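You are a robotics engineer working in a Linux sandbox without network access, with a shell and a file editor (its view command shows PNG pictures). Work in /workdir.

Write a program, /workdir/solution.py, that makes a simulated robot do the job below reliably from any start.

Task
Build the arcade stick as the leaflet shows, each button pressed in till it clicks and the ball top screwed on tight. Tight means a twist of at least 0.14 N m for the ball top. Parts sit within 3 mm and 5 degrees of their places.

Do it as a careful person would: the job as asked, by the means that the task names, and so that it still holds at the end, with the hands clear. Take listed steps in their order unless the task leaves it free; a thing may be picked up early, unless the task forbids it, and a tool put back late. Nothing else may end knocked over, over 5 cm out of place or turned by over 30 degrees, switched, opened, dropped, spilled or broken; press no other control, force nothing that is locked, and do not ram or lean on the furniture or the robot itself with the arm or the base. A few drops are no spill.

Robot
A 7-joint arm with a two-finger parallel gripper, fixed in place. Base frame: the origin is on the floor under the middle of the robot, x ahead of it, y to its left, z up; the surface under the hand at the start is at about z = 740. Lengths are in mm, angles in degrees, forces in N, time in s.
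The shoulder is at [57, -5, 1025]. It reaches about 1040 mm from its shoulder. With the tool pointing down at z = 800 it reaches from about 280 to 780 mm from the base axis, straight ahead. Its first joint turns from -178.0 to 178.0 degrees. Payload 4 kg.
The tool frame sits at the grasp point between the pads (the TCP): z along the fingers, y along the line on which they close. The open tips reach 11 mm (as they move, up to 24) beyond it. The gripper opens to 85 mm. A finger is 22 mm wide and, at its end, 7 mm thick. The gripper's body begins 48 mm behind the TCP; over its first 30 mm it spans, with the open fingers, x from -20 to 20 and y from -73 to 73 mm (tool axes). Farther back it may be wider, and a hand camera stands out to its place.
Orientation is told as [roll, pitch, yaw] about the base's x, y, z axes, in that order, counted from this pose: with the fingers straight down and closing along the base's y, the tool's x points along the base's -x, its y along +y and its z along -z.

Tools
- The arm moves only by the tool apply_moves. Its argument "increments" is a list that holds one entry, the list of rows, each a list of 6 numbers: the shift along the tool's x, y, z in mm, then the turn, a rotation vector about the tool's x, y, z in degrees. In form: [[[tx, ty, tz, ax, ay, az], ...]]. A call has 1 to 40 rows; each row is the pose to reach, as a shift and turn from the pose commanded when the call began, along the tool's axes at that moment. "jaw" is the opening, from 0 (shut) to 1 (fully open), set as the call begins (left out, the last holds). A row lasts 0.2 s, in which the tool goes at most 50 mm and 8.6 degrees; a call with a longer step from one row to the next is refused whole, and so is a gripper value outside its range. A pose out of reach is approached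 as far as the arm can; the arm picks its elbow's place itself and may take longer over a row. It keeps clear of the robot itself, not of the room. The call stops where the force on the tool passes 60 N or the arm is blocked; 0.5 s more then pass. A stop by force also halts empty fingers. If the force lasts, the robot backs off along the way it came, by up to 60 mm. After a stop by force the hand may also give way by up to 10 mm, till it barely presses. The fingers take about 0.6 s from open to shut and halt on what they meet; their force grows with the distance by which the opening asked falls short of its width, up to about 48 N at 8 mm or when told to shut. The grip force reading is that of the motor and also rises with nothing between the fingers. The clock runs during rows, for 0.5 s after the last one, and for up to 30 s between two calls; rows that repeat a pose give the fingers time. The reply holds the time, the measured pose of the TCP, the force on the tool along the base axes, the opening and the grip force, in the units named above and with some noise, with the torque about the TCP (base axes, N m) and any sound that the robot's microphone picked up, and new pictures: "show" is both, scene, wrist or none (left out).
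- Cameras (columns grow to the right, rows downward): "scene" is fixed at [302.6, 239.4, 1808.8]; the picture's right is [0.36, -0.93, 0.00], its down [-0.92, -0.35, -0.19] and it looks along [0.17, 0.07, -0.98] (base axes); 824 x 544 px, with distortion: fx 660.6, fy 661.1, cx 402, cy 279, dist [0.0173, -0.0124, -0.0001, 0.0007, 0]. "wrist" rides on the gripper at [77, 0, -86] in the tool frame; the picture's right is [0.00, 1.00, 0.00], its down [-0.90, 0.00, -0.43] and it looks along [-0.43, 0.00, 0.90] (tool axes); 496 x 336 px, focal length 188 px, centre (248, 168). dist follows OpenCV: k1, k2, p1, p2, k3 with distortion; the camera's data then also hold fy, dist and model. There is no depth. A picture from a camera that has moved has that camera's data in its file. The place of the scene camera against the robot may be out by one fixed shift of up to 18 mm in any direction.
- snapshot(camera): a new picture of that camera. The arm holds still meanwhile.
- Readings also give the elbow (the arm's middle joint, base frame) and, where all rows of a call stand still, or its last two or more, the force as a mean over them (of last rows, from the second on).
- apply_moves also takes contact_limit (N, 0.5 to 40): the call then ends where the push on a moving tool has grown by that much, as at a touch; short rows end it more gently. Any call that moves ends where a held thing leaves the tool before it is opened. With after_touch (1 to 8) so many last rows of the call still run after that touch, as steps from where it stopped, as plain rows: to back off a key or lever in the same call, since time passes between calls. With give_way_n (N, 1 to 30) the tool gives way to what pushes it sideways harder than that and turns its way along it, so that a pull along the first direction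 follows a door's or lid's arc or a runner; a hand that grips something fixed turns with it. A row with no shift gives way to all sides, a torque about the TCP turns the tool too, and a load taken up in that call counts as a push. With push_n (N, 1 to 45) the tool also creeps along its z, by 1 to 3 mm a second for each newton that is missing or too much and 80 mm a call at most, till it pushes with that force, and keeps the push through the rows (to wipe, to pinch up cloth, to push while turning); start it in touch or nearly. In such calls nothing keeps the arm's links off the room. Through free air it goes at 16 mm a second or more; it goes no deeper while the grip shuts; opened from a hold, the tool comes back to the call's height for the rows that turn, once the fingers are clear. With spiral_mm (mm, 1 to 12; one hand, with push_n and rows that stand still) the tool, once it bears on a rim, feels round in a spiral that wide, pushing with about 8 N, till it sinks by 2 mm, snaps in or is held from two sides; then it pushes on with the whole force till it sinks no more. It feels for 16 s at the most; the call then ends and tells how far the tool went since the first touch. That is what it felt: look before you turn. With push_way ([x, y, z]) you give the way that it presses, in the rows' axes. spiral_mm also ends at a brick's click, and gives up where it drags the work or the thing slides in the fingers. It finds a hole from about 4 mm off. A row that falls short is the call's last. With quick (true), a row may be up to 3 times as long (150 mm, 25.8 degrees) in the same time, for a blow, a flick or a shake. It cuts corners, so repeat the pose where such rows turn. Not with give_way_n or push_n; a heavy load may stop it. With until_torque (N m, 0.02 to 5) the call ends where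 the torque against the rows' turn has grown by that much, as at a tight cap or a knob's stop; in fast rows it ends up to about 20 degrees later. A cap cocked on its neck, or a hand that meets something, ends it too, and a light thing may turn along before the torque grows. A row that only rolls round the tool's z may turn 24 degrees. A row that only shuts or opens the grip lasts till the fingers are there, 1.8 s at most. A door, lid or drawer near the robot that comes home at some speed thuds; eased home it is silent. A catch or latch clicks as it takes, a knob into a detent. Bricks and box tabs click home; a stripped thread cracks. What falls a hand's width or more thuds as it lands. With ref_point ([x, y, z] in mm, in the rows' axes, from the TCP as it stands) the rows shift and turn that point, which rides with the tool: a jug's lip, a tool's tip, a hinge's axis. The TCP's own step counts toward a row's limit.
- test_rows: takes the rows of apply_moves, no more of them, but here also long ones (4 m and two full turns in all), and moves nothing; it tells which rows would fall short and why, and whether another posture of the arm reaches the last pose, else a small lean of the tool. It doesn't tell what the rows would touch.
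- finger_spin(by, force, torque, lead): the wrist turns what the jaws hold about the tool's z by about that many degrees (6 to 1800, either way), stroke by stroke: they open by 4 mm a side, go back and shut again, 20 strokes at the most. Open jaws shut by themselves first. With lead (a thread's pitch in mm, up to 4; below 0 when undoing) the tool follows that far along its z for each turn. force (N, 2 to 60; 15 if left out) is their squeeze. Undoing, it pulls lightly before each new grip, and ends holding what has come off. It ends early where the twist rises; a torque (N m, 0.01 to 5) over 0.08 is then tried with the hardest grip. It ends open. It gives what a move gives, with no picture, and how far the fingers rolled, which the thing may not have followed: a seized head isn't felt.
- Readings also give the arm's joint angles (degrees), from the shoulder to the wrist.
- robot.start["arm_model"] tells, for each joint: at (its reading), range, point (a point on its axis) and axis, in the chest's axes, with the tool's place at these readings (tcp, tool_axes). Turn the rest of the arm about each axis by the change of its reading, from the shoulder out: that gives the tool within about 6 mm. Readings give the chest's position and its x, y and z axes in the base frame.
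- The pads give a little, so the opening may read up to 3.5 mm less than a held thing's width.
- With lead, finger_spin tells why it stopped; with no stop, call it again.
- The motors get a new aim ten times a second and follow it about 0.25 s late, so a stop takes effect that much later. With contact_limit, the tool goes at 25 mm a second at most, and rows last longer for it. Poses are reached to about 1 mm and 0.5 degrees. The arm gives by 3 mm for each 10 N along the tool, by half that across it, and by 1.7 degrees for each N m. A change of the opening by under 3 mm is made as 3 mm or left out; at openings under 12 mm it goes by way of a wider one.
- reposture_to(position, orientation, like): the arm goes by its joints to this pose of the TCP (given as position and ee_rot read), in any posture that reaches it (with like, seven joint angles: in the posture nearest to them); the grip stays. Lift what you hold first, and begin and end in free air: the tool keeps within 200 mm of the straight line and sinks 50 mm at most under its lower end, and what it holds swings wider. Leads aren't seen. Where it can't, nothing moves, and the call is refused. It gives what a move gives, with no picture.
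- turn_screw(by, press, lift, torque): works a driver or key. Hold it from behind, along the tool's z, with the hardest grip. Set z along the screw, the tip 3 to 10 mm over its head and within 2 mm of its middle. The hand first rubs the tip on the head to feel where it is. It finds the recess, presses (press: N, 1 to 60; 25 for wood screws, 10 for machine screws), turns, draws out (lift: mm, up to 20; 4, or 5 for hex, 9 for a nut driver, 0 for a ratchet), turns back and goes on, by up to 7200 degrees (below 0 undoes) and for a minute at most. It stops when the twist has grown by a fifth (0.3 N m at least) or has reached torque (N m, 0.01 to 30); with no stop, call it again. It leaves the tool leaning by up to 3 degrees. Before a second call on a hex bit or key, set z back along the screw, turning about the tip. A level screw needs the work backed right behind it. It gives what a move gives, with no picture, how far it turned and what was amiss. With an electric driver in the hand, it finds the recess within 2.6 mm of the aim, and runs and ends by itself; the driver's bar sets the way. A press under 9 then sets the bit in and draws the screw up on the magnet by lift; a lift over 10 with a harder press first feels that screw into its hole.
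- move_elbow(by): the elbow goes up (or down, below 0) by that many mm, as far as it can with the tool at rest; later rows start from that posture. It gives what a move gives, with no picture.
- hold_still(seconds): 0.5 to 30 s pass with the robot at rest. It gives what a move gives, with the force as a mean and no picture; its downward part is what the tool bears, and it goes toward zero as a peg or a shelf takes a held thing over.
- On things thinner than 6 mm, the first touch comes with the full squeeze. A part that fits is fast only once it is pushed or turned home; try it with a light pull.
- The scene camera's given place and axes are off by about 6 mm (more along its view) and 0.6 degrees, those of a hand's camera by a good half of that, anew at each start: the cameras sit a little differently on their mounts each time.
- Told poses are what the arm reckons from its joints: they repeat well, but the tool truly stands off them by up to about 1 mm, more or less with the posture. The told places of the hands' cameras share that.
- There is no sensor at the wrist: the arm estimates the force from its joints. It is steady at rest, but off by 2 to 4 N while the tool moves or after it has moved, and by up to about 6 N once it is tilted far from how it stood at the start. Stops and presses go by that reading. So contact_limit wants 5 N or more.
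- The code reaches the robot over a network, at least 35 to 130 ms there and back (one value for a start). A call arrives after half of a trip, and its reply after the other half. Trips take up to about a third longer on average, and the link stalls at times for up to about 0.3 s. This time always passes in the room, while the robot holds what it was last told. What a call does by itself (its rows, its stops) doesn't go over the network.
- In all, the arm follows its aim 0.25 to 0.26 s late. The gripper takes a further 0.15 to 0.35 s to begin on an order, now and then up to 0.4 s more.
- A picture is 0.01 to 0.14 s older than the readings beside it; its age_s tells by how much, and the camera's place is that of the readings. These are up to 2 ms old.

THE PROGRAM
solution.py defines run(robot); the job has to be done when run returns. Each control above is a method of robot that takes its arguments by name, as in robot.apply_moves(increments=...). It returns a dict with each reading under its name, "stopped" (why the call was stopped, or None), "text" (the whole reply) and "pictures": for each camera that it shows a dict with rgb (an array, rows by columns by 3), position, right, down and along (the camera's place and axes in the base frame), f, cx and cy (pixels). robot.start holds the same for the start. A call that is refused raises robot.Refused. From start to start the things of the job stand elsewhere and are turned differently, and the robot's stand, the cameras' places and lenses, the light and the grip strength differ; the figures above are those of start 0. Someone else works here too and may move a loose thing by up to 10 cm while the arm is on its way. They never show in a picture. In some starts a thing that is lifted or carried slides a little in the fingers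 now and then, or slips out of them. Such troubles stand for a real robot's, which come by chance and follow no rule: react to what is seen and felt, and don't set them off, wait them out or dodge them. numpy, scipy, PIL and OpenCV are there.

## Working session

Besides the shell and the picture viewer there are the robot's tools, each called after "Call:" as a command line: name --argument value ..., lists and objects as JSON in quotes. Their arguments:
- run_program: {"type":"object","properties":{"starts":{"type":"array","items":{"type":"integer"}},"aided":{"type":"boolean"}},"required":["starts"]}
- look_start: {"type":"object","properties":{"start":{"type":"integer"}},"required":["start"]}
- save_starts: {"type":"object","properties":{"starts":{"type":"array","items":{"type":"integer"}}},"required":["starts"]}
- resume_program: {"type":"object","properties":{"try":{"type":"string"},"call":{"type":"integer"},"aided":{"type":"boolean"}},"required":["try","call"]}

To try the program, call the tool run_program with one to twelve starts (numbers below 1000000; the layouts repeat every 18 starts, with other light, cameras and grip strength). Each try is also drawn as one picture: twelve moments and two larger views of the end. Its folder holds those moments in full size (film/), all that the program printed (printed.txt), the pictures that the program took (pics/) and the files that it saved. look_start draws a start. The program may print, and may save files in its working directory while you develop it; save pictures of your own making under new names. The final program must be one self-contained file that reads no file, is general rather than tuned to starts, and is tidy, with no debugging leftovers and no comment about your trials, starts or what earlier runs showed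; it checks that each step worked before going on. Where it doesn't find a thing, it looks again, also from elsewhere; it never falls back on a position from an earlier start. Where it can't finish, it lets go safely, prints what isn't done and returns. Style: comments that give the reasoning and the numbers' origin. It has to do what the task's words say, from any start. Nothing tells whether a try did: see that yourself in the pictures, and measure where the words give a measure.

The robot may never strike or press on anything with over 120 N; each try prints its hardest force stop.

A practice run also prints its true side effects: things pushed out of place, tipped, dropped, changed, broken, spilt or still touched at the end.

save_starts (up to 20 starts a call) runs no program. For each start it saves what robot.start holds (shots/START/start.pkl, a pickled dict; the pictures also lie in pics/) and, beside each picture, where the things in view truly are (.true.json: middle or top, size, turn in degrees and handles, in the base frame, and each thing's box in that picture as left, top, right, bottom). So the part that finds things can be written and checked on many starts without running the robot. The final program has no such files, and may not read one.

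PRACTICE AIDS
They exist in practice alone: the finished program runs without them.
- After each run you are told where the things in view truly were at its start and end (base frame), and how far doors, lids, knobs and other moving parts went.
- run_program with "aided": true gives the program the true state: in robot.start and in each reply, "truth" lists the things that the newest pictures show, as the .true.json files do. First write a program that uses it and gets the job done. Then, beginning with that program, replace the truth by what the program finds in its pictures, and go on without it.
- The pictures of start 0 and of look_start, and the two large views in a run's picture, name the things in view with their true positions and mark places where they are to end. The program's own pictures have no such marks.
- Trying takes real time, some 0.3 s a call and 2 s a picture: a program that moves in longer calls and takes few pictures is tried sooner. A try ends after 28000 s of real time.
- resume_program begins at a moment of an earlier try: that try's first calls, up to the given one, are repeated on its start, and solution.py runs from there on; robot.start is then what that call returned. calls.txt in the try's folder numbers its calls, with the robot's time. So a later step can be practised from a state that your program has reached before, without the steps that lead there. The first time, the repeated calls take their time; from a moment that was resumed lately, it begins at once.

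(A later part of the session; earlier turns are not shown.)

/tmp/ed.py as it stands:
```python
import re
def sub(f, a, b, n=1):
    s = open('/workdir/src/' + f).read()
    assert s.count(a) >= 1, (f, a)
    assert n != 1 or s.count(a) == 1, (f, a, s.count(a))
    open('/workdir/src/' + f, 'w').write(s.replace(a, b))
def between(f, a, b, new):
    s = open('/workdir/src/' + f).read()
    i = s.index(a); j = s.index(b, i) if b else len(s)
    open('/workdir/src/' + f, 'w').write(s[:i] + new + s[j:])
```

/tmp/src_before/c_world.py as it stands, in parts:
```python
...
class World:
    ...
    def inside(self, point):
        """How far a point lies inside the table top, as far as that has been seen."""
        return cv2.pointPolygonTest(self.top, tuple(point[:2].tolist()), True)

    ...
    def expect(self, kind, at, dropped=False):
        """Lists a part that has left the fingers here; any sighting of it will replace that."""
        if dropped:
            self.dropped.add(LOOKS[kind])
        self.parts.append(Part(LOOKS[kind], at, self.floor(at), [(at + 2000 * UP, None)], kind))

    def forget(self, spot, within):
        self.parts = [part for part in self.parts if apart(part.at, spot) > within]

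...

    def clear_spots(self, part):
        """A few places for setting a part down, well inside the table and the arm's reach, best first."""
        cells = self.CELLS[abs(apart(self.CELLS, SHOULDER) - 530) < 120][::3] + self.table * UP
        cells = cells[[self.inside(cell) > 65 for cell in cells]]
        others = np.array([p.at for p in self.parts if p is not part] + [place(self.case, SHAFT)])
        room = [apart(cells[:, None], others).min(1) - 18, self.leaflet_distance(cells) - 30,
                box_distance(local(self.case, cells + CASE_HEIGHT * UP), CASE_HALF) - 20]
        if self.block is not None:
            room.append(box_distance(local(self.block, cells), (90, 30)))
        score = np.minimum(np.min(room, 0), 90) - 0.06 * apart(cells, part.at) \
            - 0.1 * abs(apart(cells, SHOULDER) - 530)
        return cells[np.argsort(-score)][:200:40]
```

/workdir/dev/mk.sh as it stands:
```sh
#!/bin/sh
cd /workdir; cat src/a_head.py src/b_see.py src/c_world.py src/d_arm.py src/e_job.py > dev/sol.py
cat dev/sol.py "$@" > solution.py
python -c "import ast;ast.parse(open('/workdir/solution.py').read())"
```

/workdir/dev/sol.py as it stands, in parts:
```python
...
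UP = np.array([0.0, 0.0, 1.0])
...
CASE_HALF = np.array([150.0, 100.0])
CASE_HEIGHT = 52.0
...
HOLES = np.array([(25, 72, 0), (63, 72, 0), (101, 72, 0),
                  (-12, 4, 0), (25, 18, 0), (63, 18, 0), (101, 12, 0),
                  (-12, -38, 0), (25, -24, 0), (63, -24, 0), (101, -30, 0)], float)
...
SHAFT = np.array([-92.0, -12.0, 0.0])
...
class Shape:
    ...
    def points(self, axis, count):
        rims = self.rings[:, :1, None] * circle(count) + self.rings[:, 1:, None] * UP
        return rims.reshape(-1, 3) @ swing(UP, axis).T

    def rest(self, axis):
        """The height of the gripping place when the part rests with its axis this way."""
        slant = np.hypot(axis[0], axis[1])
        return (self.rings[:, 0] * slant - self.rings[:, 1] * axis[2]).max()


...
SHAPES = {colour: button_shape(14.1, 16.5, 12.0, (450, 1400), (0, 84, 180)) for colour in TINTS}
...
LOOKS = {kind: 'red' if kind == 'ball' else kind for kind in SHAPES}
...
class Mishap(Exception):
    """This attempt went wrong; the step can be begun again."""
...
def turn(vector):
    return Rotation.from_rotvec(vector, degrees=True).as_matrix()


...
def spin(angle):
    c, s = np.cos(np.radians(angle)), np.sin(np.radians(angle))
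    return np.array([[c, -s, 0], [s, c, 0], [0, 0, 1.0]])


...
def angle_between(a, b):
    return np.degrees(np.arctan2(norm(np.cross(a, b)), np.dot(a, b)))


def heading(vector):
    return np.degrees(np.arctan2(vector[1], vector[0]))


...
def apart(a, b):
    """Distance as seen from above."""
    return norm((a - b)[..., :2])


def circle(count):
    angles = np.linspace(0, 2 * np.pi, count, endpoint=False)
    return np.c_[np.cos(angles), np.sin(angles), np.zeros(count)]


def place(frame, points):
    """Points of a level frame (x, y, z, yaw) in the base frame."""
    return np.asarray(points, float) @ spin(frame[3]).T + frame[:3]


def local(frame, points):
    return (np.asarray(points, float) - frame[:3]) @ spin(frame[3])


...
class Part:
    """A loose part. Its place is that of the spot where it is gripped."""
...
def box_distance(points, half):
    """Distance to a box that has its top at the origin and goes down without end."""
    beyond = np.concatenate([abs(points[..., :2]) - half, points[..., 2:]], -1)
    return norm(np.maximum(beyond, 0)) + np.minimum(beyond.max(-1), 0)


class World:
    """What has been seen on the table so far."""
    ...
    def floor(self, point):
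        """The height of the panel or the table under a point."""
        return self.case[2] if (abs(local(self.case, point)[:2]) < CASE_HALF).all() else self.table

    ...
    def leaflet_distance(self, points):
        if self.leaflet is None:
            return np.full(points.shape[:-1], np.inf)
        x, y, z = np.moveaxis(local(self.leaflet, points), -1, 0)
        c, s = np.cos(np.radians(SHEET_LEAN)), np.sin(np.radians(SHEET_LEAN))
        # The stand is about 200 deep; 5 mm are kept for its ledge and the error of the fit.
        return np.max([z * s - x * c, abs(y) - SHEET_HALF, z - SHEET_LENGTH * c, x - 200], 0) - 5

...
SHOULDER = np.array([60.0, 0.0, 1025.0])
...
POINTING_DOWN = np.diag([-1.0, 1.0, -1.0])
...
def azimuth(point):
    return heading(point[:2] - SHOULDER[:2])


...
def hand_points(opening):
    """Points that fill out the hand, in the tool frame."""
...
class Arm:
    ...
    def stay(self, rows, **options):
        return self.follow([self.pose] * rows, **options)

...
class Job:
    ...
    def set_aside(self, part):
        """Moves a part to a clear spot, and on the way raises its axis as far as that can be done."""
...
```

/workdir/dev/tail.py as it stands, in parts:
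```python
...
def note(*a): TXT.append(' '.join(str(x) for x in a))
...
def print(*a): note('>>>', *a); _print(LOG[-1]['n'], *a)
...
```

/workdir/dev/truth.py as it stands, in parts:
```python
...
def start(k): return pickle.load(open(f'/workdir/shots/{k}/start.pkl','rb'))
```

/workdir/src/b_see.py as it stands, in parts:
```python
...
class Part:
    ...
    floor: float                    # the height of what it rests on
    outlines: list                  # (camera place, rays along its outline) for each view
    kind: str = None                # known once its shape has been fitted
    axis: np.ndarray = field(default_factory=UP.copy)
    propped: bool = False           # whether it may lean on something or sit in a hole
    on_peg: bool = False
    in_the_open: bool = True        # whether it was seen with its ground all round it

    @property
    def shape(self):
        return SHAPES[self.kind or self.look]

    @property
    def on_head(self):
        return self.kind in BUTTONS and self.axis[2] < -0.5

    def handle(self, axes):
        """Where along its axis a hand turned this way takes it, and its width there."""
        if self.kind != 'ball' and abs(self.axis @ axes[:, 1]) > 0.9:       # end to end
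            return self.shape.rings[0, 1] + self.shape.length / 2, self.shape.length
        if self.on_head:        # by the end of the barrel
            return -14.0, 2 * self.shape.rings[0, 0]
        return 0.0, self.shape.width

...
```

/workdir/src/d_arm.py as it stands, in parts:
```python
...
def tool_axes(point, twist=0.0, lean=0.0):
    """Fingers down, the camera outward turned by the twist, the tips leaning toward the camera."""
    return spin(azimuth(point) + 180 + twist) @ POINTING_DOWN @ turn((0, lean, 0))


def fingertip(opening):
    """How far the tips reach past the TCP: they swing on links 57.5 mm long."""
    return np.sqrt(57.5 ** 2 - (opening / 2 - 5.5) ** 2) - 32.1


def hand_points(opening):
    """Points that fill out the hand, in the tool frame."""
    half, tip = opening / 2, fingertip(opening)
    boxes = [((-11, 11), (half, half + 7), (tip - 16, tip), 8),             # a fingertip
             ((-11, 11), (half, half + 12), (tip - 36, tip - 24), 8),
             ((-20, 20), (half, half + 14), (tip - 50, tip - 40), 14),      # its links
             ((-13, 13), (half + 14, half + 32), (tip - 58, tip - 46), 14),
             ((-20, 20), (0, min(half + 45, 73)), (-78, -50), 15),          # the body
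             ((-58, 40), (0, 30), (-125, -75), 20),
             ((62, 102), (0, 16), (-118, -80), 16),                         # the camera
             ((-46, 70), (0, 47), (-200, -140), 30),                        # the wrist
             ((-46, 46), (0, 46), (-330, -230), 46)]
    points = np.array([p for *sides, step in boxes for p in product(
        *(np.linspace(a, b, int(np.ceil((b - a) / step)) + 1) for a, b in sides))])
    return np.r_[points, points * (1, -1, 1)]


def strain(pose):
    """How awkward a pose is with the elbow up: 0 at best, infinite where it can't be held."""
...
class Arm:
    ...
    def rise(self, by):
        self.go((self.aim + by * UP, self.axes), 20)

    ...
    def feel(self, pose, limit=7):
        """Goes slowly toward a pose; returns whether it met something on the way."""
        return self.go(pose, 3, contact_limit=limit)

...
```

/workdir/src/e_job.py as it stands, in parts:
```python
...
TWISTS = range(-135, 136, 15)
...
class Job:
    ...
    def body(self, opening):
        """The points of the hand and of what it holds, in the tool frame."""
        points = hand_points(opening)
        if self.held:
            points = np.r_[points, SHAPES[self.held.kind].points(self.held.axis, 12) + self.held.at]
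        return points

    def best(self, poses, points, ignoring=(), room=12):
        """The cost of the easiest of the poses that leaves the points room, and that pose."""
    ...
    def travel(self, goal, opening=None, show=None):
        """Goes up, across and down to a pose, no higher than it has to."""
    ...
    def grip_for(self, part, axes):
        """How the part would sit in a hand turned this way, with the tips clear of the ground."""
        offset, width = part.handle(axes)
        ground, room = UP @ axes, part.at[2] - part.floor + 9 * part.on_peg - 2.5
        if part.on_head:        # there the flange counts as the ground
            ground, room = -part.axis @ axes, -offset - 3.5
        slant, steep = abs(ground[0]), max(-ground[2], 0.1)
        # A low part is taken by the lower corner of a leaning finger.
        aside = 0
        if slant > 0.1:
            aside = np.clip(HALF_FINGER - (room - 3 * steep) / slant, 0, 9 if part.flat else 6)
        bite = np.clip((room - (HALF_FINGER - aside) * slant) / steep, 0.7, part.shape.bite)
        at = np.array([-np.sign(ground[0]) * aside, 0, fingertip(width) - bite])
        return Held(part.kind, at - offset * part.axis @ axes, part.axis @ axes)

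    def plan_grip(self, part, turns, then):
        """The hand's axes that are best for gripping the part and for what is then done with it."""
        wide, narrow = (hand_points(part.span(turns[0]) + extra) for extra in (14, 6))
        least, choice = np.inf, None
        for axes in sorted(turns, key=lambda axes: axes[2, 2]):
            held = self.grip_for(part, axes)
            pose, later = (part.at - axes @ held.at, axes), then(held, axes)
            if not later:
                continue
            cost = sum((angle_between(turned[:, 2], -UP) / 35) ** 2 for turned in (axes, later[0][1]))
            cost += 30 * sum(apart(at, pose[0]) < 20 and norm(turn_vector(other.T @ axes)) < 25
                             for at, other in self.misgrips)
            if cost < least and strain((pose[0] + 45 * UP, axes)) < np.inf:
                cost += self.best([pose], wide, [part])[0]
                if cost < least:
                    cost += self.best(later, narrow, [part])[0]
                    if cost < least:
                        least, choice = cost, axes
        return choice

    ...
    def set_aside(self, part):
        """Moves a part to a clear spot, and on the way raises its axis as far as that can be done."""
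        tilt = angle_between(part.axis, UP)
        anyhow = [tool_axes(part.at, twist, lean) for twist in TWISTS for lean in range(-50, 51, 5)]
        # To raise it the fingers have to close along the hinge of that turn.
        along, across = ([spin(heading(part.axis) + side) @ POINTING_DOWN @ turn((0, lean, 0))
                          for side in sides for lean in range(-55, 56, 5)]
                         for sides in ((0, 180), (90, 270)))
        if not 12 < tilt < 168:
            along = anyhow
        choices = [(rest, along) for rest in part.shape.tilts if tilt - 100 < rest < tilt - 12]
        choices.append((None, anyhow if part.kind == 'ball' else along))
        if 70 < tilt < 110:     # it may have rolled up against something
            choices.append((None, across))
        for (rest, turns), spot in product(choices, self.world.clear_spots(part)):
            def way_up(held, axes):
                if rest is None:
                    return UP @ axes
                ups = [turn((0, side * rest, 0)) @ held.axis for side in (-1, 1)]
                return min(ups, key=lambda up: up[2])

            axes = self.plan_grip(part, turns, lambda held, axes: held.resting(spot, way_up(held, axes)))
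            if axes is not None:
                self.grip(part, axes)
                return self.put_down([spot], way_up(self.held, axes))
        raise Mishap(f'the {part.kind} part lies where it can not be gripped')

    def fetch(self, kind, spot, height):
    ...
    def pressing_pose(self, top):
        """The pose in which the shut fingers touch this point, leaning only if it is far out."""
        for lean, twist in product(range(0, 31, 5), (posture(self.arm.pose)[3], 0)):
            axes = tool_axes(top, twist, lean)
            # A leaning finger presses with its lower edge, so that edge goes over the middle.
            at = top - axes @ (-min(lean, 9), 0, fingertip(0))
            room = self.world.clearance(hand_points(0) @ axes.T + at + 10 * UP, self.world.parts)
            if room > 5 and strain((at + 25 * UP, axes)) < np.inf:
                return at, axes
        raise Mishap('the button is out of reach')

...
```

View /tmp/m.png

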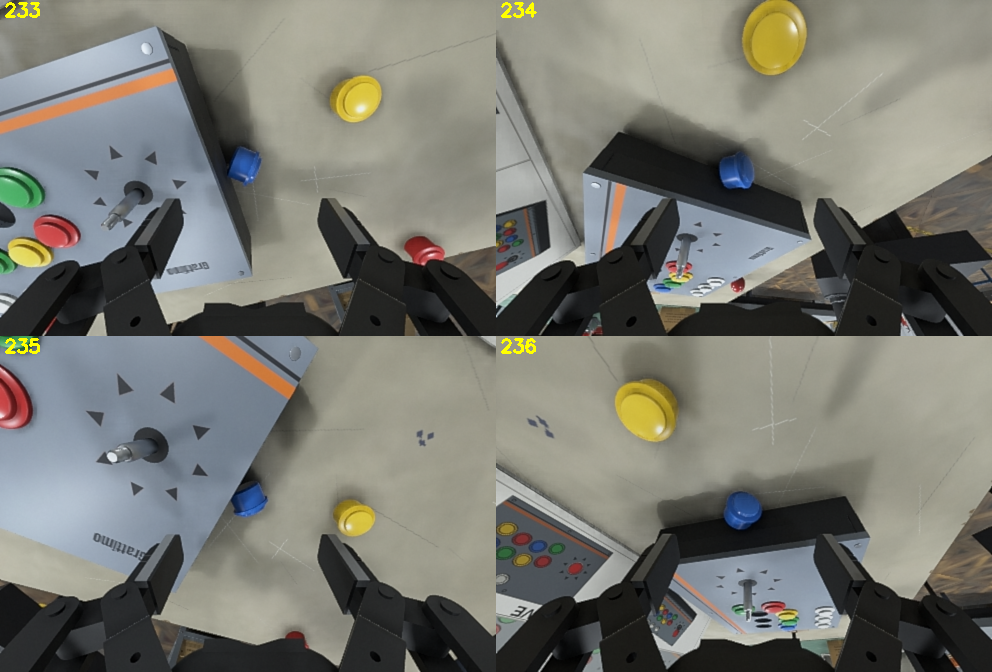

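```bash
cd /workdir && cat > dev/cover.py <<'EOF'
# how many resting places of a dropped part does set_aside find a grip for
import sys, time, pickle, numpy as np
import importlib.util
spec = importlib.util.spec_from_file_location('sol', sys.argv[1]); S = importlib.util.module_from_spec(spec); sys.modules['sol']=S; spec.loader.exec_module(S)
from sol import *
mode, N = sys.argv[2], int(sys.argv[3])
LAY = [((499,373,791,128),(743,471,-44)), ((446,408,791,-33),(668,703,-57)), ((431,531,791,-45),(687,777,-36)), ((474,456,791,-166),(753,709,-44)), ((396,354,791,-45),(701,549,-47)), ((546,337,791,31),(782,574,-39))]
class Done(Exception): pass
rng = np.random.default_rng(1)
res = []
for i in range(N):
    case, lf = LAY[i % len(LAY)]
    job = Job.__new__(Job); job.held = None; job.misgrips = []; job.ball=None
    w = job.world = World(np.array(case, float))
    yaw = lf[2] + 90
    w.leaflet = np.r_[np.array(lf[:2]) - 95 * spin(yaw)[:2, 0], w.table, yaw]
    fr = np.r_[case[:2], w.table, azimuth(np.array(case[:3], float))]
    loc = local(fr, w.CELLS)
    w.votes[(loc[..., 0] > -190) & (loc[..., 0] < 450) & (abs(loc[..., 1]) < 550)] = 1
    w.top = cv2.convexHull(np.float32(w.CELLS[w.votes > 0][:, :2]))
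    w.fence = ConvexHull(np.r_[w.top[:, 0], (SHOULDER + 300 * circle(12))[:, :2]]).equations
    w.filled = {h: 'white' if h < 3 else 'red' for h in range(rng.integers(0, 11))}
    kind = rng.choice(['white', 'blue', 'blue', 'sleeve', 'ball'])
    sh = SHAPES[kind]; tilt = rng.choice([t for t in sh.tilts] + [sh.tilts[1]] * 3)
    axis = spin(rng.uniform(0, 360)) @ turn((0, tilt, 0)) @ UP
    pts = sh.points(axis, 24)
    for _ in range(10000):
        if mode == 'wall':
            at = place(w.case, (rng.uniform(-190, 190), rng.uniform(-140, 140), 0)); at[2] = w.table + sh.rest(axis)
            gap = box_distance(local(w.case, at + pts), CASE_HALF).min()
            if 0 < gap < 3: break
        elif mode == 'leaflet':
            at = place(w.leaflet, (rng.uniform(-40, 0), rng.uniform(-200, 200), 0)); at[2] = w.table + sh.rest(axis)
            gap = w.leaflet_distance(at + pts).min()
            if 0 < gap < 3 and box_distance(local(w.case, at + pts), CASE_HALF).min() > 0: break
        elif mode == 'panel':
            at = place(w.case, (rng.uniform(-140, 140), rng.uniform(-90, 90), 0)); at[2] = w.case[2] + sh.rest(axis)
            lp = local(w.case, at + pts)
            if min([apart(lp, SHAFT).min() - 4] + [apart(lp, HOLES[h]).min() - 16.5 for h in w.filled]) > 0: break
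        else:
            at = place(fr, (rng.uniform(-170, 300), rng.uniform(-520, 520), 0)); at[2] = w.table + sh.rest(axis)
            if box_distance(local(w.case, at + pts), CASE_HALF).min() > 0 and w.leaflet_distance(at + pts).min() > 0: break
    part = Part(LOOKS[kind], at, w.floor(at), [(at + 150 * UP, None)], kind, axis); w.parts.append(part)
    def grip(p, axes): raise Done('grip')
    def drag(*a, **k): raise Done('drag')
    job.grip = grip; job.travel = drag
    t = time.time()
    try: job.set_aside(part)
    except Done as d: r = str(d)
    except Mishap: r = 'NONE'
    res.append(r)
    if r != 'grip' or time.time() - t > 15: print(r, i % len(LAY), kind, tilt, local(w.case, at).round(), 'r', round(apart(at, SHOULDER)), 'axis', round(heading(axis) - case[3]) % 180, 'lf', round(w.leaflet_distance(at[None])[0]), f'{time.time() - t:.1f}s', flush=True)
print(mode, {r: res.count(r) for r in set(res)})
EOF
(timeout 550 ./py dev/cover.py dev/clean_v3.py wall 60 > /tmp/c1.txt 2>&1; timeout 200 ./py dev/cover.py dev/clean_v3.py panel 60 >> /tmp/c1.txt 2>&1) & (timeout 280 ./py dev/cover.py dev/clean_v3.py leaflet 24 > /tmp/c2.txt 2>&1;  timeout 280 ./py dev/cover.py dev/clean_v3.py any 60 >> /tmp/c2.txt 2>&1); wait; cat /tmp/c1.txt /tmp/c2.txt
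```

```text
NONE 2 blue 84 [-40. 123. -35.] r 776 axis 93 lf 114 0.8s
NONE 3 sleeve 90 [ -82. -110.  -46.] r 747 axis 156 lf 133 1.1s
NONE 4 sleeve 90 [124. 122. -46.] r 620 axis 59 lf 117 1.1s
NONE 1 blue 84 [  39. -110.  -35.] r 464 axis 108 lf 300 1.0s
NONE 2 white 84 [-158.   40.  -38.] r 730 axis 162 lf 169 1.0s
NONE 5 blue 84 [-112.  125.  -35.] r 505 axis 51 lf 268 1.3s
NONE 1 sleeve 90 [-158.  -37.  -46.] r 518 axis 0 lf 307 1.2s
NONE 0 white 84 [   5. -119.  -38.] r 695 axis 30 lf 25 1.2s
NONE 3 sleeve 0 [-159.   24.  -32.] r 742 axis 166 lf 145 2.8s
NONE 2 white 84 [-97. 117. -38.] r 783 axis 162 lf 111 1.0s
NONE 2 blue 84 [-162.   86.  -35.] r 774 axis 22 lf 130 0.7s
NONE 3 white 84 [-162.   71.  -38.] r 727 axis 134 lf 161 1.0s
NONE 5 blue 84 [   9. -124.  -35.] r 605 axis 55 lf 243 1.0s
NONE 0 white 138 [-171.   72.  -42.] r 525 axis 130 lf 211 1.0s
NONE 2 sleeve 0 [  84. -109.  -32.] r 530 axis 45 lf 336 2.9s
NONE 3 sleeve 90 [ 156. -113.  -46.] r 578 axis 87 lf 310 1.0s
NONE 5 blue 0 [168. -71. -33.] r 759 axis 149 lf 95 2.2s
NONE 4 white 84 [  76. -123.  -38.] r 370 axis 113 lf 338 0.9s
NONE 5 sleeve 90 [173. -14. -46.] r 764 axis 23 lf 69 0.8s
NONE 0 blue 84 [-62. 122. -35.] r 455 axis 159 lf 245 1.2s
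NONE 2 ball 54 [ 92. 120. -35.] r 758 axis 161 lf 136 2.4s
NONE 3 white 84 [-158.  -86.  -38.] r 795 axis 1 lf 91 0.8s
NONE 4 white 138 [104. 116. -42.] r 611 axis 163 lf 125 1.1s
NONE 5 white 84 [ -45. -114.  -38.] r 550 axis 154 lf 283 1.0s
wall {'NONE': 24, 'grip': 36}
panel {'grip': 60}
NONE 3 white 84 [-300.  -15.  -38.] r 887 axis 101 lf 17 0.7s
NONE 3 blue 84 [-220. -129.  -35.] r 871 axis 165 lf 26 0.7s
NONE 4 blue 84 [258. 237. -35.] r 765 axis 33 lf 16 0.8s
NONE 2 sleeve 90 [-122.  217.  -46.] r 886 axis 40 lf 17 0.7s
NONE 1 blue 84 [-66. 285. -35.] r 838 axis 167 lf 19 0.7s
NONE 3 blue 84 [-184. -214.  -35.] r 891 axis 12 lf 13 0.8s
leaflet {'NONE': 6, 'grip': 18}
NONE 5 blue 84 [ 292. -461.  -35.] r 978 axis 155 lf 284 0.7s
NONE 2 blue 84 [-455.   68.  -35.] r 906 axis 54 lf 286 0.7s
NONE 1 sleeve 90 [ 95. 122. -46.] r 703 axis 114 lf 88 1.0s
NONE 2 blue 84 [258. 322. -35.] r 971 axis 7 lf 28 0.7s
NONE 5 blue 84 [185. -48. -35.] r 775 axis 72 lf 73 0.7s
NONE 2 sleeve 90 [305. 336. -46.] r 993 axis 102 lf 77 0.7s
NONE 3 sleeve 90 [-118. -292.  -46.] r 894 axis 89 lf 21 0.6s
any {'NONE': 7, 'grip': 53}
```

```bash
cd /workdir && cat > /tmp/e1.py <<'EOF'
import sys; sys.path.insert(0,'/tmp')
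from ed import *
between('b_see.py', '    def handle(self, axes):', '    @property\n    def flat', '''    def askew(self, axes):
        """Whether a hand turned this way closes other than across its axis."""
        return self.kind != 'ball' and abs(self.axis @ axes[:, 1]) > 0.25

    def handle(self, axes):
        """Where along its axis a hand turned this way takes it, and its least width there."""
        if self.askew(axes):    # it swings in the fingers, to lie across them or end to end
            return self.shape.rings[0, 1] + self.shape.length / 2, min(self.shape.length, self.shape.width)
        if self.on_head:        # by the end of the barrel
            return -14.0, 2 * self.shape.rings[0, 0]
        return 0.0, self.shape.width

    def span(self, axes):
        """How much room it takes between the fingers of a hand turned this way."""
        return max(np.ptp(self.shape.points(self.axis, 12) @ axes[:, 1]), self.shape.width)

''')
sub('e_job.py', "        if part.on_head:        # there the flange counts as the ground\n", "        if part.on_head and not part.askew(axes):       # there the flange counts as the ground\n")
sub('e_job.py', "        wide, narrow = (hand_points(part.span(turns[0]) + extra) for extra in (14, 6))\n", "        wide, narrow = (hand_points(max(map(part.span, turns)) + extra) for extra in (14, 6))\n")
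between('e_job.py', "        # To raise it the fingers have to close along the hinge", "        for (rest, turns), spot in product", '''        # To raise it the fingers have to close along the hinge of that turn.
        along = [spin(heading(part.axis) + side) @ POINTING_DOWN @ turn((0, lean, 0))
                 for side in (0, 180) for lean in range(-55, 56, 5)] if 12 < tilt < 168 else anyhow
        choices = [(rest, along) for rest in part.shape.tilts if tilt - 100 < rest < tilt - 12]
        # Where it has rolled up against something, any grip that has room has to do.
        choices += [(None, along)] * (part.kind != 'ball') + [(None, anyhow)]
''')
EOF
python /tmp/e1.py && sh dev/mk.sh && sed -i 's/^import importlib.util$//; s/^spec = .*$//' dev/cover.py && (timeout 550 ./py dev/cover.py - wall 60 > /tmp/c1.txt 2>&1) & sleep 5; cd /workdir; (timeout 280 ./py dev/cover.py - leaflet 24 > /tmp/c2.txt 2>&1;  timeout 280 ./py dev/cover.py - any 60 >> /tmp/c2.txt 2>&1); wait; cat /tmp/c1.txt /tmp/c2.txt
```

```text
NONE 2 blue 84 [-40. 123. -35.] r 776 axis 93 lf 114 3.4s
NONE 3 sleeve 90 [ -82. -110.  -46.] r 747 axis 156 lf 133 4.1s
NONE 4 sleeve 90 [124. 122. -46.] r 620 axis 59 lf 117 4.7s
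NONE 2 white 84 [-158.   40.  -38.] r 730 axis 162 lf 169 3.8s
NONE 1 sleeve 90 [-158.  -37.  -46.] r 518 axis 0 lf 307 5.1s
NONE 0 white 84 [   5. -119.  -38.] r 695 axis 30 lf 25 5.2s
NONE 3 sleeve 0 [-159.   24.  -32.] r 742 axis 166 lf 145 7.1s
NONE 2 white 84 [-97. 117. -38.] r 783 axis 162 lf 111 3.6s
NONE 2 blue 84 [-162.   86.  -35.] r 774 axis 22 lf 130 3.6s
NONE 3 white 84 [-162.   71.  -38.] r 727 axis 134 lf 161 4.7s
NONE 2 sleeve 0 [  84. -109.  -32.] r 530 axis 45 lf 336 6.9s
NONE 5 blue 0 [168. -71. -33.] r 759 axis 149 lf 95 5.7s
NONE 4 white 84 [  76. -123.  -38.] r 370 axis 113 lf 338 4.2s
NONE 5 sleeve 90 [173. -14. -46.] r 764 axis 23 lf 69 3.3s
NONE 2 ball 54 [ 92. 120. -35.] r 758 axis 161 lf 136 2.9s
NONE 3 white 84 [-158.  -86.  -38.] r 795 axis 1 lf 91 3.4s
wall {'NONE': 16, 'grip': 44}
leaflet {'grip': 24}
NONE 5 blue 84 [ 292. -461.  -35.] r 978 axis 155 lf 284 3.0s
NONE 2 blue 84 [258. 322. -35.] r 971 axis 7 lf 28 3.0s
NONE 2 sleeve 90 [305. 336. -46.] r 993 axis 102 lf 77 3.0s
any {'NONE': 3, 'grip': 57}
```

```bash
cd /workdir && cat > /tmp/e2.py <<'EOF'
import sys; sys.path.insert(0,'/tmp')
from ed import *
between('c_world.py', '    def clear_spots(self, part):', None, '''    def room(self, spots, part):
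        """How much room a hand would have round the part at these spots on the table."""
        others = np.array([p.at for p in self.parts if p is not part] + [place(self.case, SHAFT)])
        gaps = [apart(spots[:, None], others).min(1) - 18, self.leaflet_distance(spots) - 35,
                box_distance(local(self.case, spots + CASE_HEIGHT * UP), CASE_HALF) - 20]
        if self.block is not None:
            gaps.append(box_distance(local(self.block, spots), (90, 30)))
        return np.minimum(np.min(gaps, 0), 90)

    def clear_spots(self, part):
        """Places for setting a part down, well inside the table and the arm's reach, best first."""
        bare = 10 * ndimage.distance_transform_edt(self.votes > 0)      # how far round it is table
        fit = (abs(apart(self.CELLS, SHOULDER) - 530) < 120) & (bare > 25)
        fit[fit] = [self.inside(cell) > 65 for cell in self.CELLS[fit]]
        cells = self.CELLS[fit] + self.table * UP
        score = np.minimum(self.room(cells, part), bare[fit] + 10) - 0.06 * apart(cells, part.at) \\
            - 0.1 * abs(apart(cells, SHOULDER) - 530)
        return cells[np.argsort(-score)][:300:60]

    def ways_out(self, part):
        """Directions in which a short shift would bring a part into the open, best first."""
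        ends = np.r_[part.at[:2], self.table] + 30 * circle(12)
        score = np.minimum(self.room(ends, part), [self.inside(end) for end in ends]) \\
            - 0.5 * np.maximum(apart(ends, SHOULDER) - 780, 0)      # farther out the hand must lean
        return circle(12)[np.argsort(-score)][:5]


''')
sub('e_job.py', '''        raise Mishap(f'the {part.kind} part lies where it can not be gripped')
''', '''        self.rake(part)

    def rake(self, part):
        """Draws a part that can't be gripped a little way into the open, with the shut fingertips."""
        rims, points = part.at + part.shape.points(part.axis, 36), hand_points(0)
        for way in self.world.ways_out(part):
            # The tips are set on just behind its top, so that it rolls the right way if they slip.
            touch = rims[np.argmax(rims @ (UP - 0.5 * way))] - 3 * UP
            poses = [tips_on(touch, twist, lean) for twist in TWISTS for lean in range(-50, 51, 5)]
            poses = [(at, axes) for at, axes in poses if strain((at + 30 * UP, axes)) < np.inf
                     and self.best([(at + 40 * way, axes)], points, [part])[1]]
            _, pose = self.best(poses, points, [part])
            if pose is not None:
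                self.travel((pose[0] + 30 * UP, pose[1]), 0)
                self.arm.feel(pose)
                self.arm.feel((self.arm.aim + 40 * way, pose[1]), 20)
                self.world.forget(part.at, 0)
                self.world.expect(part.kind, part.at + 25 * way)
                return self.arm.rise(30)
        raise Mishap(f'the {part.kind} part lies where it can not be got at')
''')
sub('e_job.py', '''            axes = tool_axes(top, twist, lean)
            # A leaning finger presses with its lower edge, so that edge goes over the middle.
            at = top - axes @ (-min(lean, 9), 0, fingertip(0))
''', '''            at, axes = tips_on(top, twist, lean)
''')
sub('d_arm.py', '''def hand_points(opening):''', '''def tips_on(point, twist, lean):
    """The pose in which the shut fingers touch a point. Leaning, they do so with their lower edge."""
    axes = tool_axes(point, twist, lean)
    return point - axes @ (-np.clip(lean, -9, 9), 0, fingertip(0)), axes


def hand_points(opening):''')
EOF
tail -c 300 src/c_world.py | cat -A | tail -4; head -3 src/d_arm.py; python /tmp/e2.py && sh dev/mk.sh && (timeout 550 ./py dev/cover.py - wall 60 > /tmp/c1.txt 2>&1) & sleep 5; cd /workdir; (timeout 280 ./py dev/cover.py - any 60 > /tmp/c2.txt 2>&1); wait; cat /tmp/c1.txt /tmp/c2.txt
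```

```text
            - 0.1 * abs(apart(cells, SHOULDER) - 530)$
        return cells[np.argsort(-score)][:300:60]$
$
$
# ---------------------------------------------------------------------------- the arm

# Link lengths from robot.start["arm_model"]; the shoulder lies on the first joint's axis.
drag 2 blue 84 [-40. 123. -35.] r 776 axis 93 lf 114 3.6s
drag 3 sleeve 90 [ -82. -110.  -46.] r 747 axis 156 lf 133 4.4s
NONE 4 sleeve 90 [124. 122. -46.] r 620 axis 59 lf 117 7.5s
NONE 2 white 84 [-158.   40.  -38.] r 730 axis 162 lf 169 4.3s
NONE 1 sleeve 90 [-158.  -37.  -46.] r 518 axis 0 lf 307 6.8s
NONE 0 white 84 [   5. -119.  -38.] r 695 axis 30 lf 25 6.1s
drag 3 sleeve 0 [-159.   24.  -32.] r 742 axis 166 lf 145 7.4s
drag 2 white 84 [-97. 117. -38.] r 783 axis 162 lf 111 4.1s
drag 2 blue 84 [-162.   86.  -35.] r 774 axis 22 lf 130 3.7s
drag 3 white 84 [-162.   71.  -38.] r 727 axis 134 lf 161 4.3s
drag 2 sleeve 0 [  84. -109.  -32.] r 530 axis 45 lf 336 8.2s
drag 5 blue 0 [168. -71. -33.] r 759 axis 149 lf 95 6.1s
drag 4 white 84 [  76. -123.  -38.] r 370 axis 113 lf 338 5.0s
drag 5 sleeve 90 [173. -14. -46.] r 764 axis 23 lf 69 3.4s
drag 2 ball 54 [ 92. 120. -35.] r 758 axis 161 lf 136 2.7s
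NONE 3 white 84 [-158.  -86.  -38.] r 795 axis 1 lf 91 3.7s
wall {'drag': 11, 'NONE': 5, 'grip': 44}
NONE 5 blue 84 [ 292. -461.  -35.] r 978 axis 155 lf 284 3.5s
drag 2 blue 84 [258. 322. -35.] r 971 axis 7 lf 28 3.0s
NONE 2 sleeve 90 [305. 336. -46.] r 993 axis 102 lf 77 2.9s
any {'drag': 1, 'grip': 57, 'NONE': 2}
```

```bash
cd /workdir && cat > /tmp/e3.py <<'EOF'
import sys; sys.path.insert(0,'/tmp')
from ed import *
sub('e_job.py', '''        for way in self.world.ways_out(part):
            # The tips are set on just behind its top, so that it rolls the right way if they slip.
            touch = rims[np.argmax(rims @ (UP - 0.5 * way))] - 3 * UP
''', '''        # Where there is room the tips are set on behind its top: then it rolls the right way if they slip.
        for behind, way in product((0.5, -0.15), self.world.ways_out(part)):
            touch = rims[np.argmax(rims @ (UP - behind * way))] - 3 * UP
''')
EOF
python /tmp/e3.py && sh dev/mk.sh && timeout 550 ./py dev/cover.py - wall 60 | grep -v drag
cat > dev/drop2.py <<'EOF'


DROP = dict(white=.5, red=.25, yellow=.25, green=.25, blue=.25, sleeve=.7, washer=0, ball=.5)
_line_up, RNG, DONE = Job.line_up, [], {}
def line_up(j, *a):
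    if not RNG: RNG.append(np.random.default_rng(int(abs(j.robot.start['position'][0]) * 10 + abs(j.robot.start['position'][1]) * 1000 + j.robot.start['pictures']['wrist']['rgb'].sum() % 1000)))
    rng = RNG[0]; step = j.undone[0]
    if step not in DONE:
        DONE[step] = 1
        if j.robot.start['position'][2] > 0 and len(DONE) < 99 and not KEEP(j) and rng.random() < DROP[j.held.kind]:
            for _ in range(30):
                side = rng.integers(4); n = spin(90 * side)[:, 0]; t = spin(90 * side)[:, 1]
                half = CASE_HALF[side % 2], CASE_HALF[1 - side % 2]
                spot = place(j.world.case, n * (half[0] + rng.uniform(19, 28)) + t * rng.uniform(-.8, .8) * half[1] + UP * rng.uniform(-8, 5))
                up = turn((0, rng.choice([-1, 1]) * rng.uniform(20, 45), 0)) @ j.held.axis
                poses = j.held.poses(spot, up); rng.shuffle(poses)
                _, pose = j.best(poses[:8], j.body(j.arm.opening + 14), room=6)
                if pose is not None:
                    j.travel(pose); j.arm.grip = None; j.arm.stay(4, opening=j.arm.opening + 14)
                    raise Mishap(f'INJECTED drop at {local(j.world.case, spot)}')
    return _line_up(j, *a)
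def KEEP(j): return False
Job.line_up = line_up
_aside, _rake = Job.set_aside, Job.rake
def set_aside(j, part):
    key = (j.undone[0], 'raked')
    note('ASIDE', part.kind, local(j.world.case, part.at), 'tilt', round(angle_between(part.axis, UP)), 'dir', round(heading(part.axis) - j.world.case[3]) % 360, 'r', round(apart(part.at, SHOULDER)))
    if key not in DONE and LOOKS[part.kind] and box_distance(local(j.world.case, part.at), CASE_HALF) < 45 and RNG and RNG[0].random() < .5:
        DONE[key] = 1
        try: return j.rake(part)
        except Mishap as m: note('FORCED RAKE', m)
    return _aside(j, part)
def rake(j, part):
    a = local(j.world.case, part.at); _rake(j, part); print('RAKED', part.kind, a, 'tilt', round(angle_between(part.axis, UP)))
Job.set_aside, Job.rake = set_aside, rake
EOF
sh dev/mk.sh dev/tail.py
```

```text
(no output)
```

Call:
run_program --starts '[1047,1045]' --aided true

```text
start 1047: the program ran to its end; ended at 785 s after 261 calls; force stops 0; side effects: none; picture: runs/043_start1047/film.png
truly, at the start (base frame, mm): arcade stick case middle [499.0, 373.0, 784.0], turned 128.0 degrees; shaft sleeve middle [238.0, 693.0, 753.0], turned 21.0 degrees; dust washer middle [312.0, 601.0, 762.0], turned -40.0 degrees; red button middle [615.0, 207.0, 752.0], turned -107.0 degrees; yellow button middle [687.0, 182.0, 752.0], turned -124.0 degrees; green button middle [594.0, 111.0, 752.0], turned -73.0 degrees; blue button middle [644.0, 70.0, 752.0], turned -3.0 degrees; green button middle [429.0, 201.0, 752.0], turned 112.0 degrees; blue button middle [773.0, 152.0, 752.0], turned 6.0 degrees; red button middle [580.0, 2.0, 752.0], turned -77.0 degrees; yellow button middle [665.0, 253.0, 752.0], turned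 88.0 degrees; white button middle [190.0, 604.0, 752.0], turned 37.0 degrees; white button middle [336.0, 277.0, 752.0], turned -34.0 degrees; white button middle [194.0, 529.0, 752.0], turned 58.0 degrees; ball top middle [255.0, 385.0, 757.0], turned -38.0 degrees
truly, at the end (base frame, mm): arcade stick case middle [499.0, 373.0, 784.0], turned 128.0 degrees; shaft sleeve middle [543.0, 294.0, 805.0], turned -83.0 degrees; dust washer middle [565.0, 308.0, 793.0], turned -78.0 degrees; red button middle [503.0, 361.0, 787.0], turned -54.0 degrees; yellow button middle [461.0, 471.0, 787.0], turned -50.0 degrees; green button middle [536.0, 387.0, 787.0], turned -47.0 degrees; blue button middle [428.0, 445.0, 787.0], turned 80.0 degrees; green button middle [446.0, 412.0, 787.0], turned -173.0 degrees; blue button middle [503.0, 407.0, 787.0], turned -3.0 degrees; red button middle [479.0, 437.0, 787.0], turned 92.0 degrees; yellow button middle [470.0, 382.0, 787.0], turned 104.0 degrees; white button middle [380.0, 408.0, 787.0], turned 50.0 degrees; white button middle [427.0, 348.0, 787.0], turned -36.0 degrees; white button middle [404.0, 378.0, 787.0], turned 81.0 degrees; ball top middle [565.0, 308.0, 836.0], turned -70.0 degrees; leaflet middle [743.0, 471.0, 873.0], turned -44.0 degrees
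222 the sleeve: the part slipped out of the fingers
261 The arcade stick is built.

start 1045: the program ran to its end; ended at 803 s after 352 calls; force stops 0; side effects: none; picture: runs/043_start1045/film.png
truly, at the start (base frame, mm): arcade stick case middle [431.0, 531.0, 784.0], turned -45.0 degrees; shaft sleeve middle [279.0, 863.0, 753.0], turned 99.0 degrees; dust washer middle [249.0, 799.0, 762.0], turned -42.0 degrees; red button middle [530.0, 641.0, 752.0], turned -122.0 degrees; yellow button middle [281.0, 447.0, 752.0], turned 67.0 degrees; green button middle [643.0, 247.0, 752.0], turned -95.0 degrees; blue button middle [662.0, 384.0, 752.0], turned -124.0 degrees; green button middle [691.0, 294.0, 752.0], turned -126.0 degrees; blue button middle [500.0, 264.0, 752.0], turned 87.0 degrees; red button middle [540.0, 350.0, 752.0], turned -85.0 degrees; yellow button middle [608.0, 418.0, 752.0], turned 4.0 degrees; white button middle [263.0, 655.0, 752.0], turned 40.0 degrees; white button middle [228.0, 612.0, 752.0], turned -154.0 degrees; white button middle [433.0, 792.0, 752.0], turned 94.0 degrees; ball top middle [200.0, 721.0, 757.0], turned 53.0 degrees
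truly, at the end (base frame, mm): arcade stick case middle [431.0, 530.0, 784.0], turned -45.0 degrees; shaft sleeve middle [279.0, 863.0, 753.0], turned 99.0 degrees; dust washer middle [249.0, 799.0, 762.0], turned -42.0 degrees; red button middle [426.0, 541.0, 787.0], turned -112.0 degrees; yellow button middle [281.0, 447.0, 752.0], turned 67.0 degrees; green button middle [396.0, 512.0, 787.0], turned -60.0 degrees; blue button middle [511.0, 467.0, 787.0], turned -55.0 degrees; green button middle [488.0, 498.0, 787.0], turned -39.0 degrees; blue button middle [432.0, 495.0, 787.0], turned 63.0 degrees; red button middle [459.0, 468.0, 787.0], turned 11.0 degrees; yellow button middle [462.0, 525.0, 787.0], turned 13.0 degrees; white button middle [500.0, 563.0, 787.0], turned -17.0 degrees; white button middle [527.0, 536.0, 787.0], turned -164.0 degrees; white button middle [554.0, 509.0, 787.0], turned 53.0 degrees; ball top middle [200.0, 721.0, 757.0], turned 53.0 degrees; leaflet middle [687.0, 777.0, 873.0], turned -36.0 degrees
224 button 11 (yellow): no yellow part is to be seen
241 button 11 (yellow): no yellow part is to be seen
260 button 11 (yellow): no yellow part is to be seen
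278 button 11 (yellow): no yellow part is to be seen
295 button 11 (yellow): no yellow part is to be seen
314 button 11 (yellow): no yellow part is to be seen
333 button 11 (yellow): no yellow part is to be seen
350 button 11 (yellow): no yellow part is to be seen
350 Stopped: button 11 (yellow) failed 8 times.
352 Not done: button 11 (yellow), the sleeve, the washer, the ball top.
```

```bash
cd /workdir && sh dev/f.sh 043_1047 217 226 2>/dev/null | cut -c1-260 | head -40; cat dev/f.sh; ls runs | tail -4; cat dev/rp.py
```

```text
217 grip/close_on/travel [238.2, 691.6, 825.0] F 1.1 w 69.9  
LOOK_AGAIN sleeve [237.4 692.6 758.4] TRUE shaft sleeve d=[ 0.6  0.4 -5.4] tilt 0 yaw 21.0
218 grip/close_on/go [237.2, 692.2, 815.0] F 0.1 w 26.8  
219 close_on/feel/go [237.5, 691.8, 780.1] F 1.6 w 26.8  
220 grip/close_on/stay [237.5, 691.7, 780.0] F 1.6 w 12.7  
221 grip/rise/go [237.2, 691.9, 799.2] F -0.7 w 12.7  
GRIP sleeve r 715 [60.  0.  0.]
222 put_in/line_up/travel [543.8, 295.5, 882.2] F 0.3 w 0.0 the held thing left the tool
>>> the sleeve: the part slipped out of the fingers
223 rise/go [543.2, 295.3, 922.7] F -0.9 w 0.0  
224 on_shaft/look_at_shaft/travel [610.2, 309.4, 852.4] F 0.9 w 85.3  
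TRACK_CASE [498.1 373.2 790.4 128.1] [-1.3  0.1  0.  -0.1] 
SLEEVE_WIDTH 4.6
225 examine/look [310.6, 604.2, 829.9] F 1.2 w 85.3  
FIT_PART washer [311.6 601.7 760.4] [0. 0. 1.] views 1 misfit 0.12 lead inf TRUE dust washer d=[ 0.4 -0.7  1.6] tilt 0 yaw -40.0
226 grip/close_on/travel [312.7, 602.5, 825.5] F 0.9 w 69.9  
LOOK_AGAIN washer [311.9 601.5 760.4] TRUE dust washer d=[ 0.1 -0.5  1.6] tilt 0 yaw -40.0
#!/bin/sh
# f.sh run from to [width]
awk -v a=$2 -v b=$3 '{ if ($1 ~ /^[0-9]+$/) n=$1; if (n>=a && n<=b) print }' /workdir/runs/$(echo $1 | sed 's/_/_start/')/log.txt | sed -E -e 's/^ +//; s/^([0-9]+) [0-9.]+ [a-z_]+\//\1 /; s/F \[[^,]*,[^,]*, ([^]]*)\]/F \1/; s/ q \[[^]]*\]//; s/look_at\/travel/look/; s/stopped in row [0-9]+: //; s/; the commanded.*//; s/the force on the tool changed.*/TOUCH/; s/\[\(\[.*//' | cut -c1-${4:-150}
042_start1046
042_start1047
043_start1045
043_start1047
import sys,pickle,copy; sys.path.insert(0,'/workdir/dev')
from sol import *
np.set_printoptions(precision=1,suppress=True,linewidth=200)
_L={}
def log(run):
    run=run if '/' in run else '/workdir/runs/'+run.replace('_','_start')
    if run not in _L: _L[run]={d['n']:d for d in pickle.load(open(run+'/log.pkl','rb'))}
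    return _L[run]
def pic(d,cam='wrist'):
    p=dict(d['pictures'][cam]); p['rgb']=cv2.imdecode(p['rgb'],1); return p
def view(d,cam='wrist'):
    s=d['state']; return View({cam:pic(d,cam)},cam,s['mount'] if cam=='wrist' else np.zeros(6)).balance(s['tints'][cam])
N={'ball top':'ball','shaft sleeve':'sleeve','dust washer':'washer'}
def job(d,parts=True):
    class R: start=d; Refused=KeyError
    j=Job(R); s=d['state']; j.mount,j.tints=s['mount'],s['tints']; j.world=w=World(s['case'].copy()); w.leaflet=s['leaflet']; w.filled=dict(s['filled'])
    if s['held']: j.held=Held(*s['held'])
    for t in (d.get('truth') or []) if parts else []:
        k=N.get(t['name'],t['name'].split()[0])
        if k in SHAPES and t['centre'][2]<770: w.parts.append(Part(LOOKS[k],np.r_[t['centre'][:2],w.table+(22 if k=='washer' else SHAPES[k].rest(UP))],w.table+21*(k=='washer'),[],k))
    return j
def axes_of(d): return Rotation.from_euler('xyz',d['ee_rot'],degrees=True).as_matrix()@POINTING_DOWN
```

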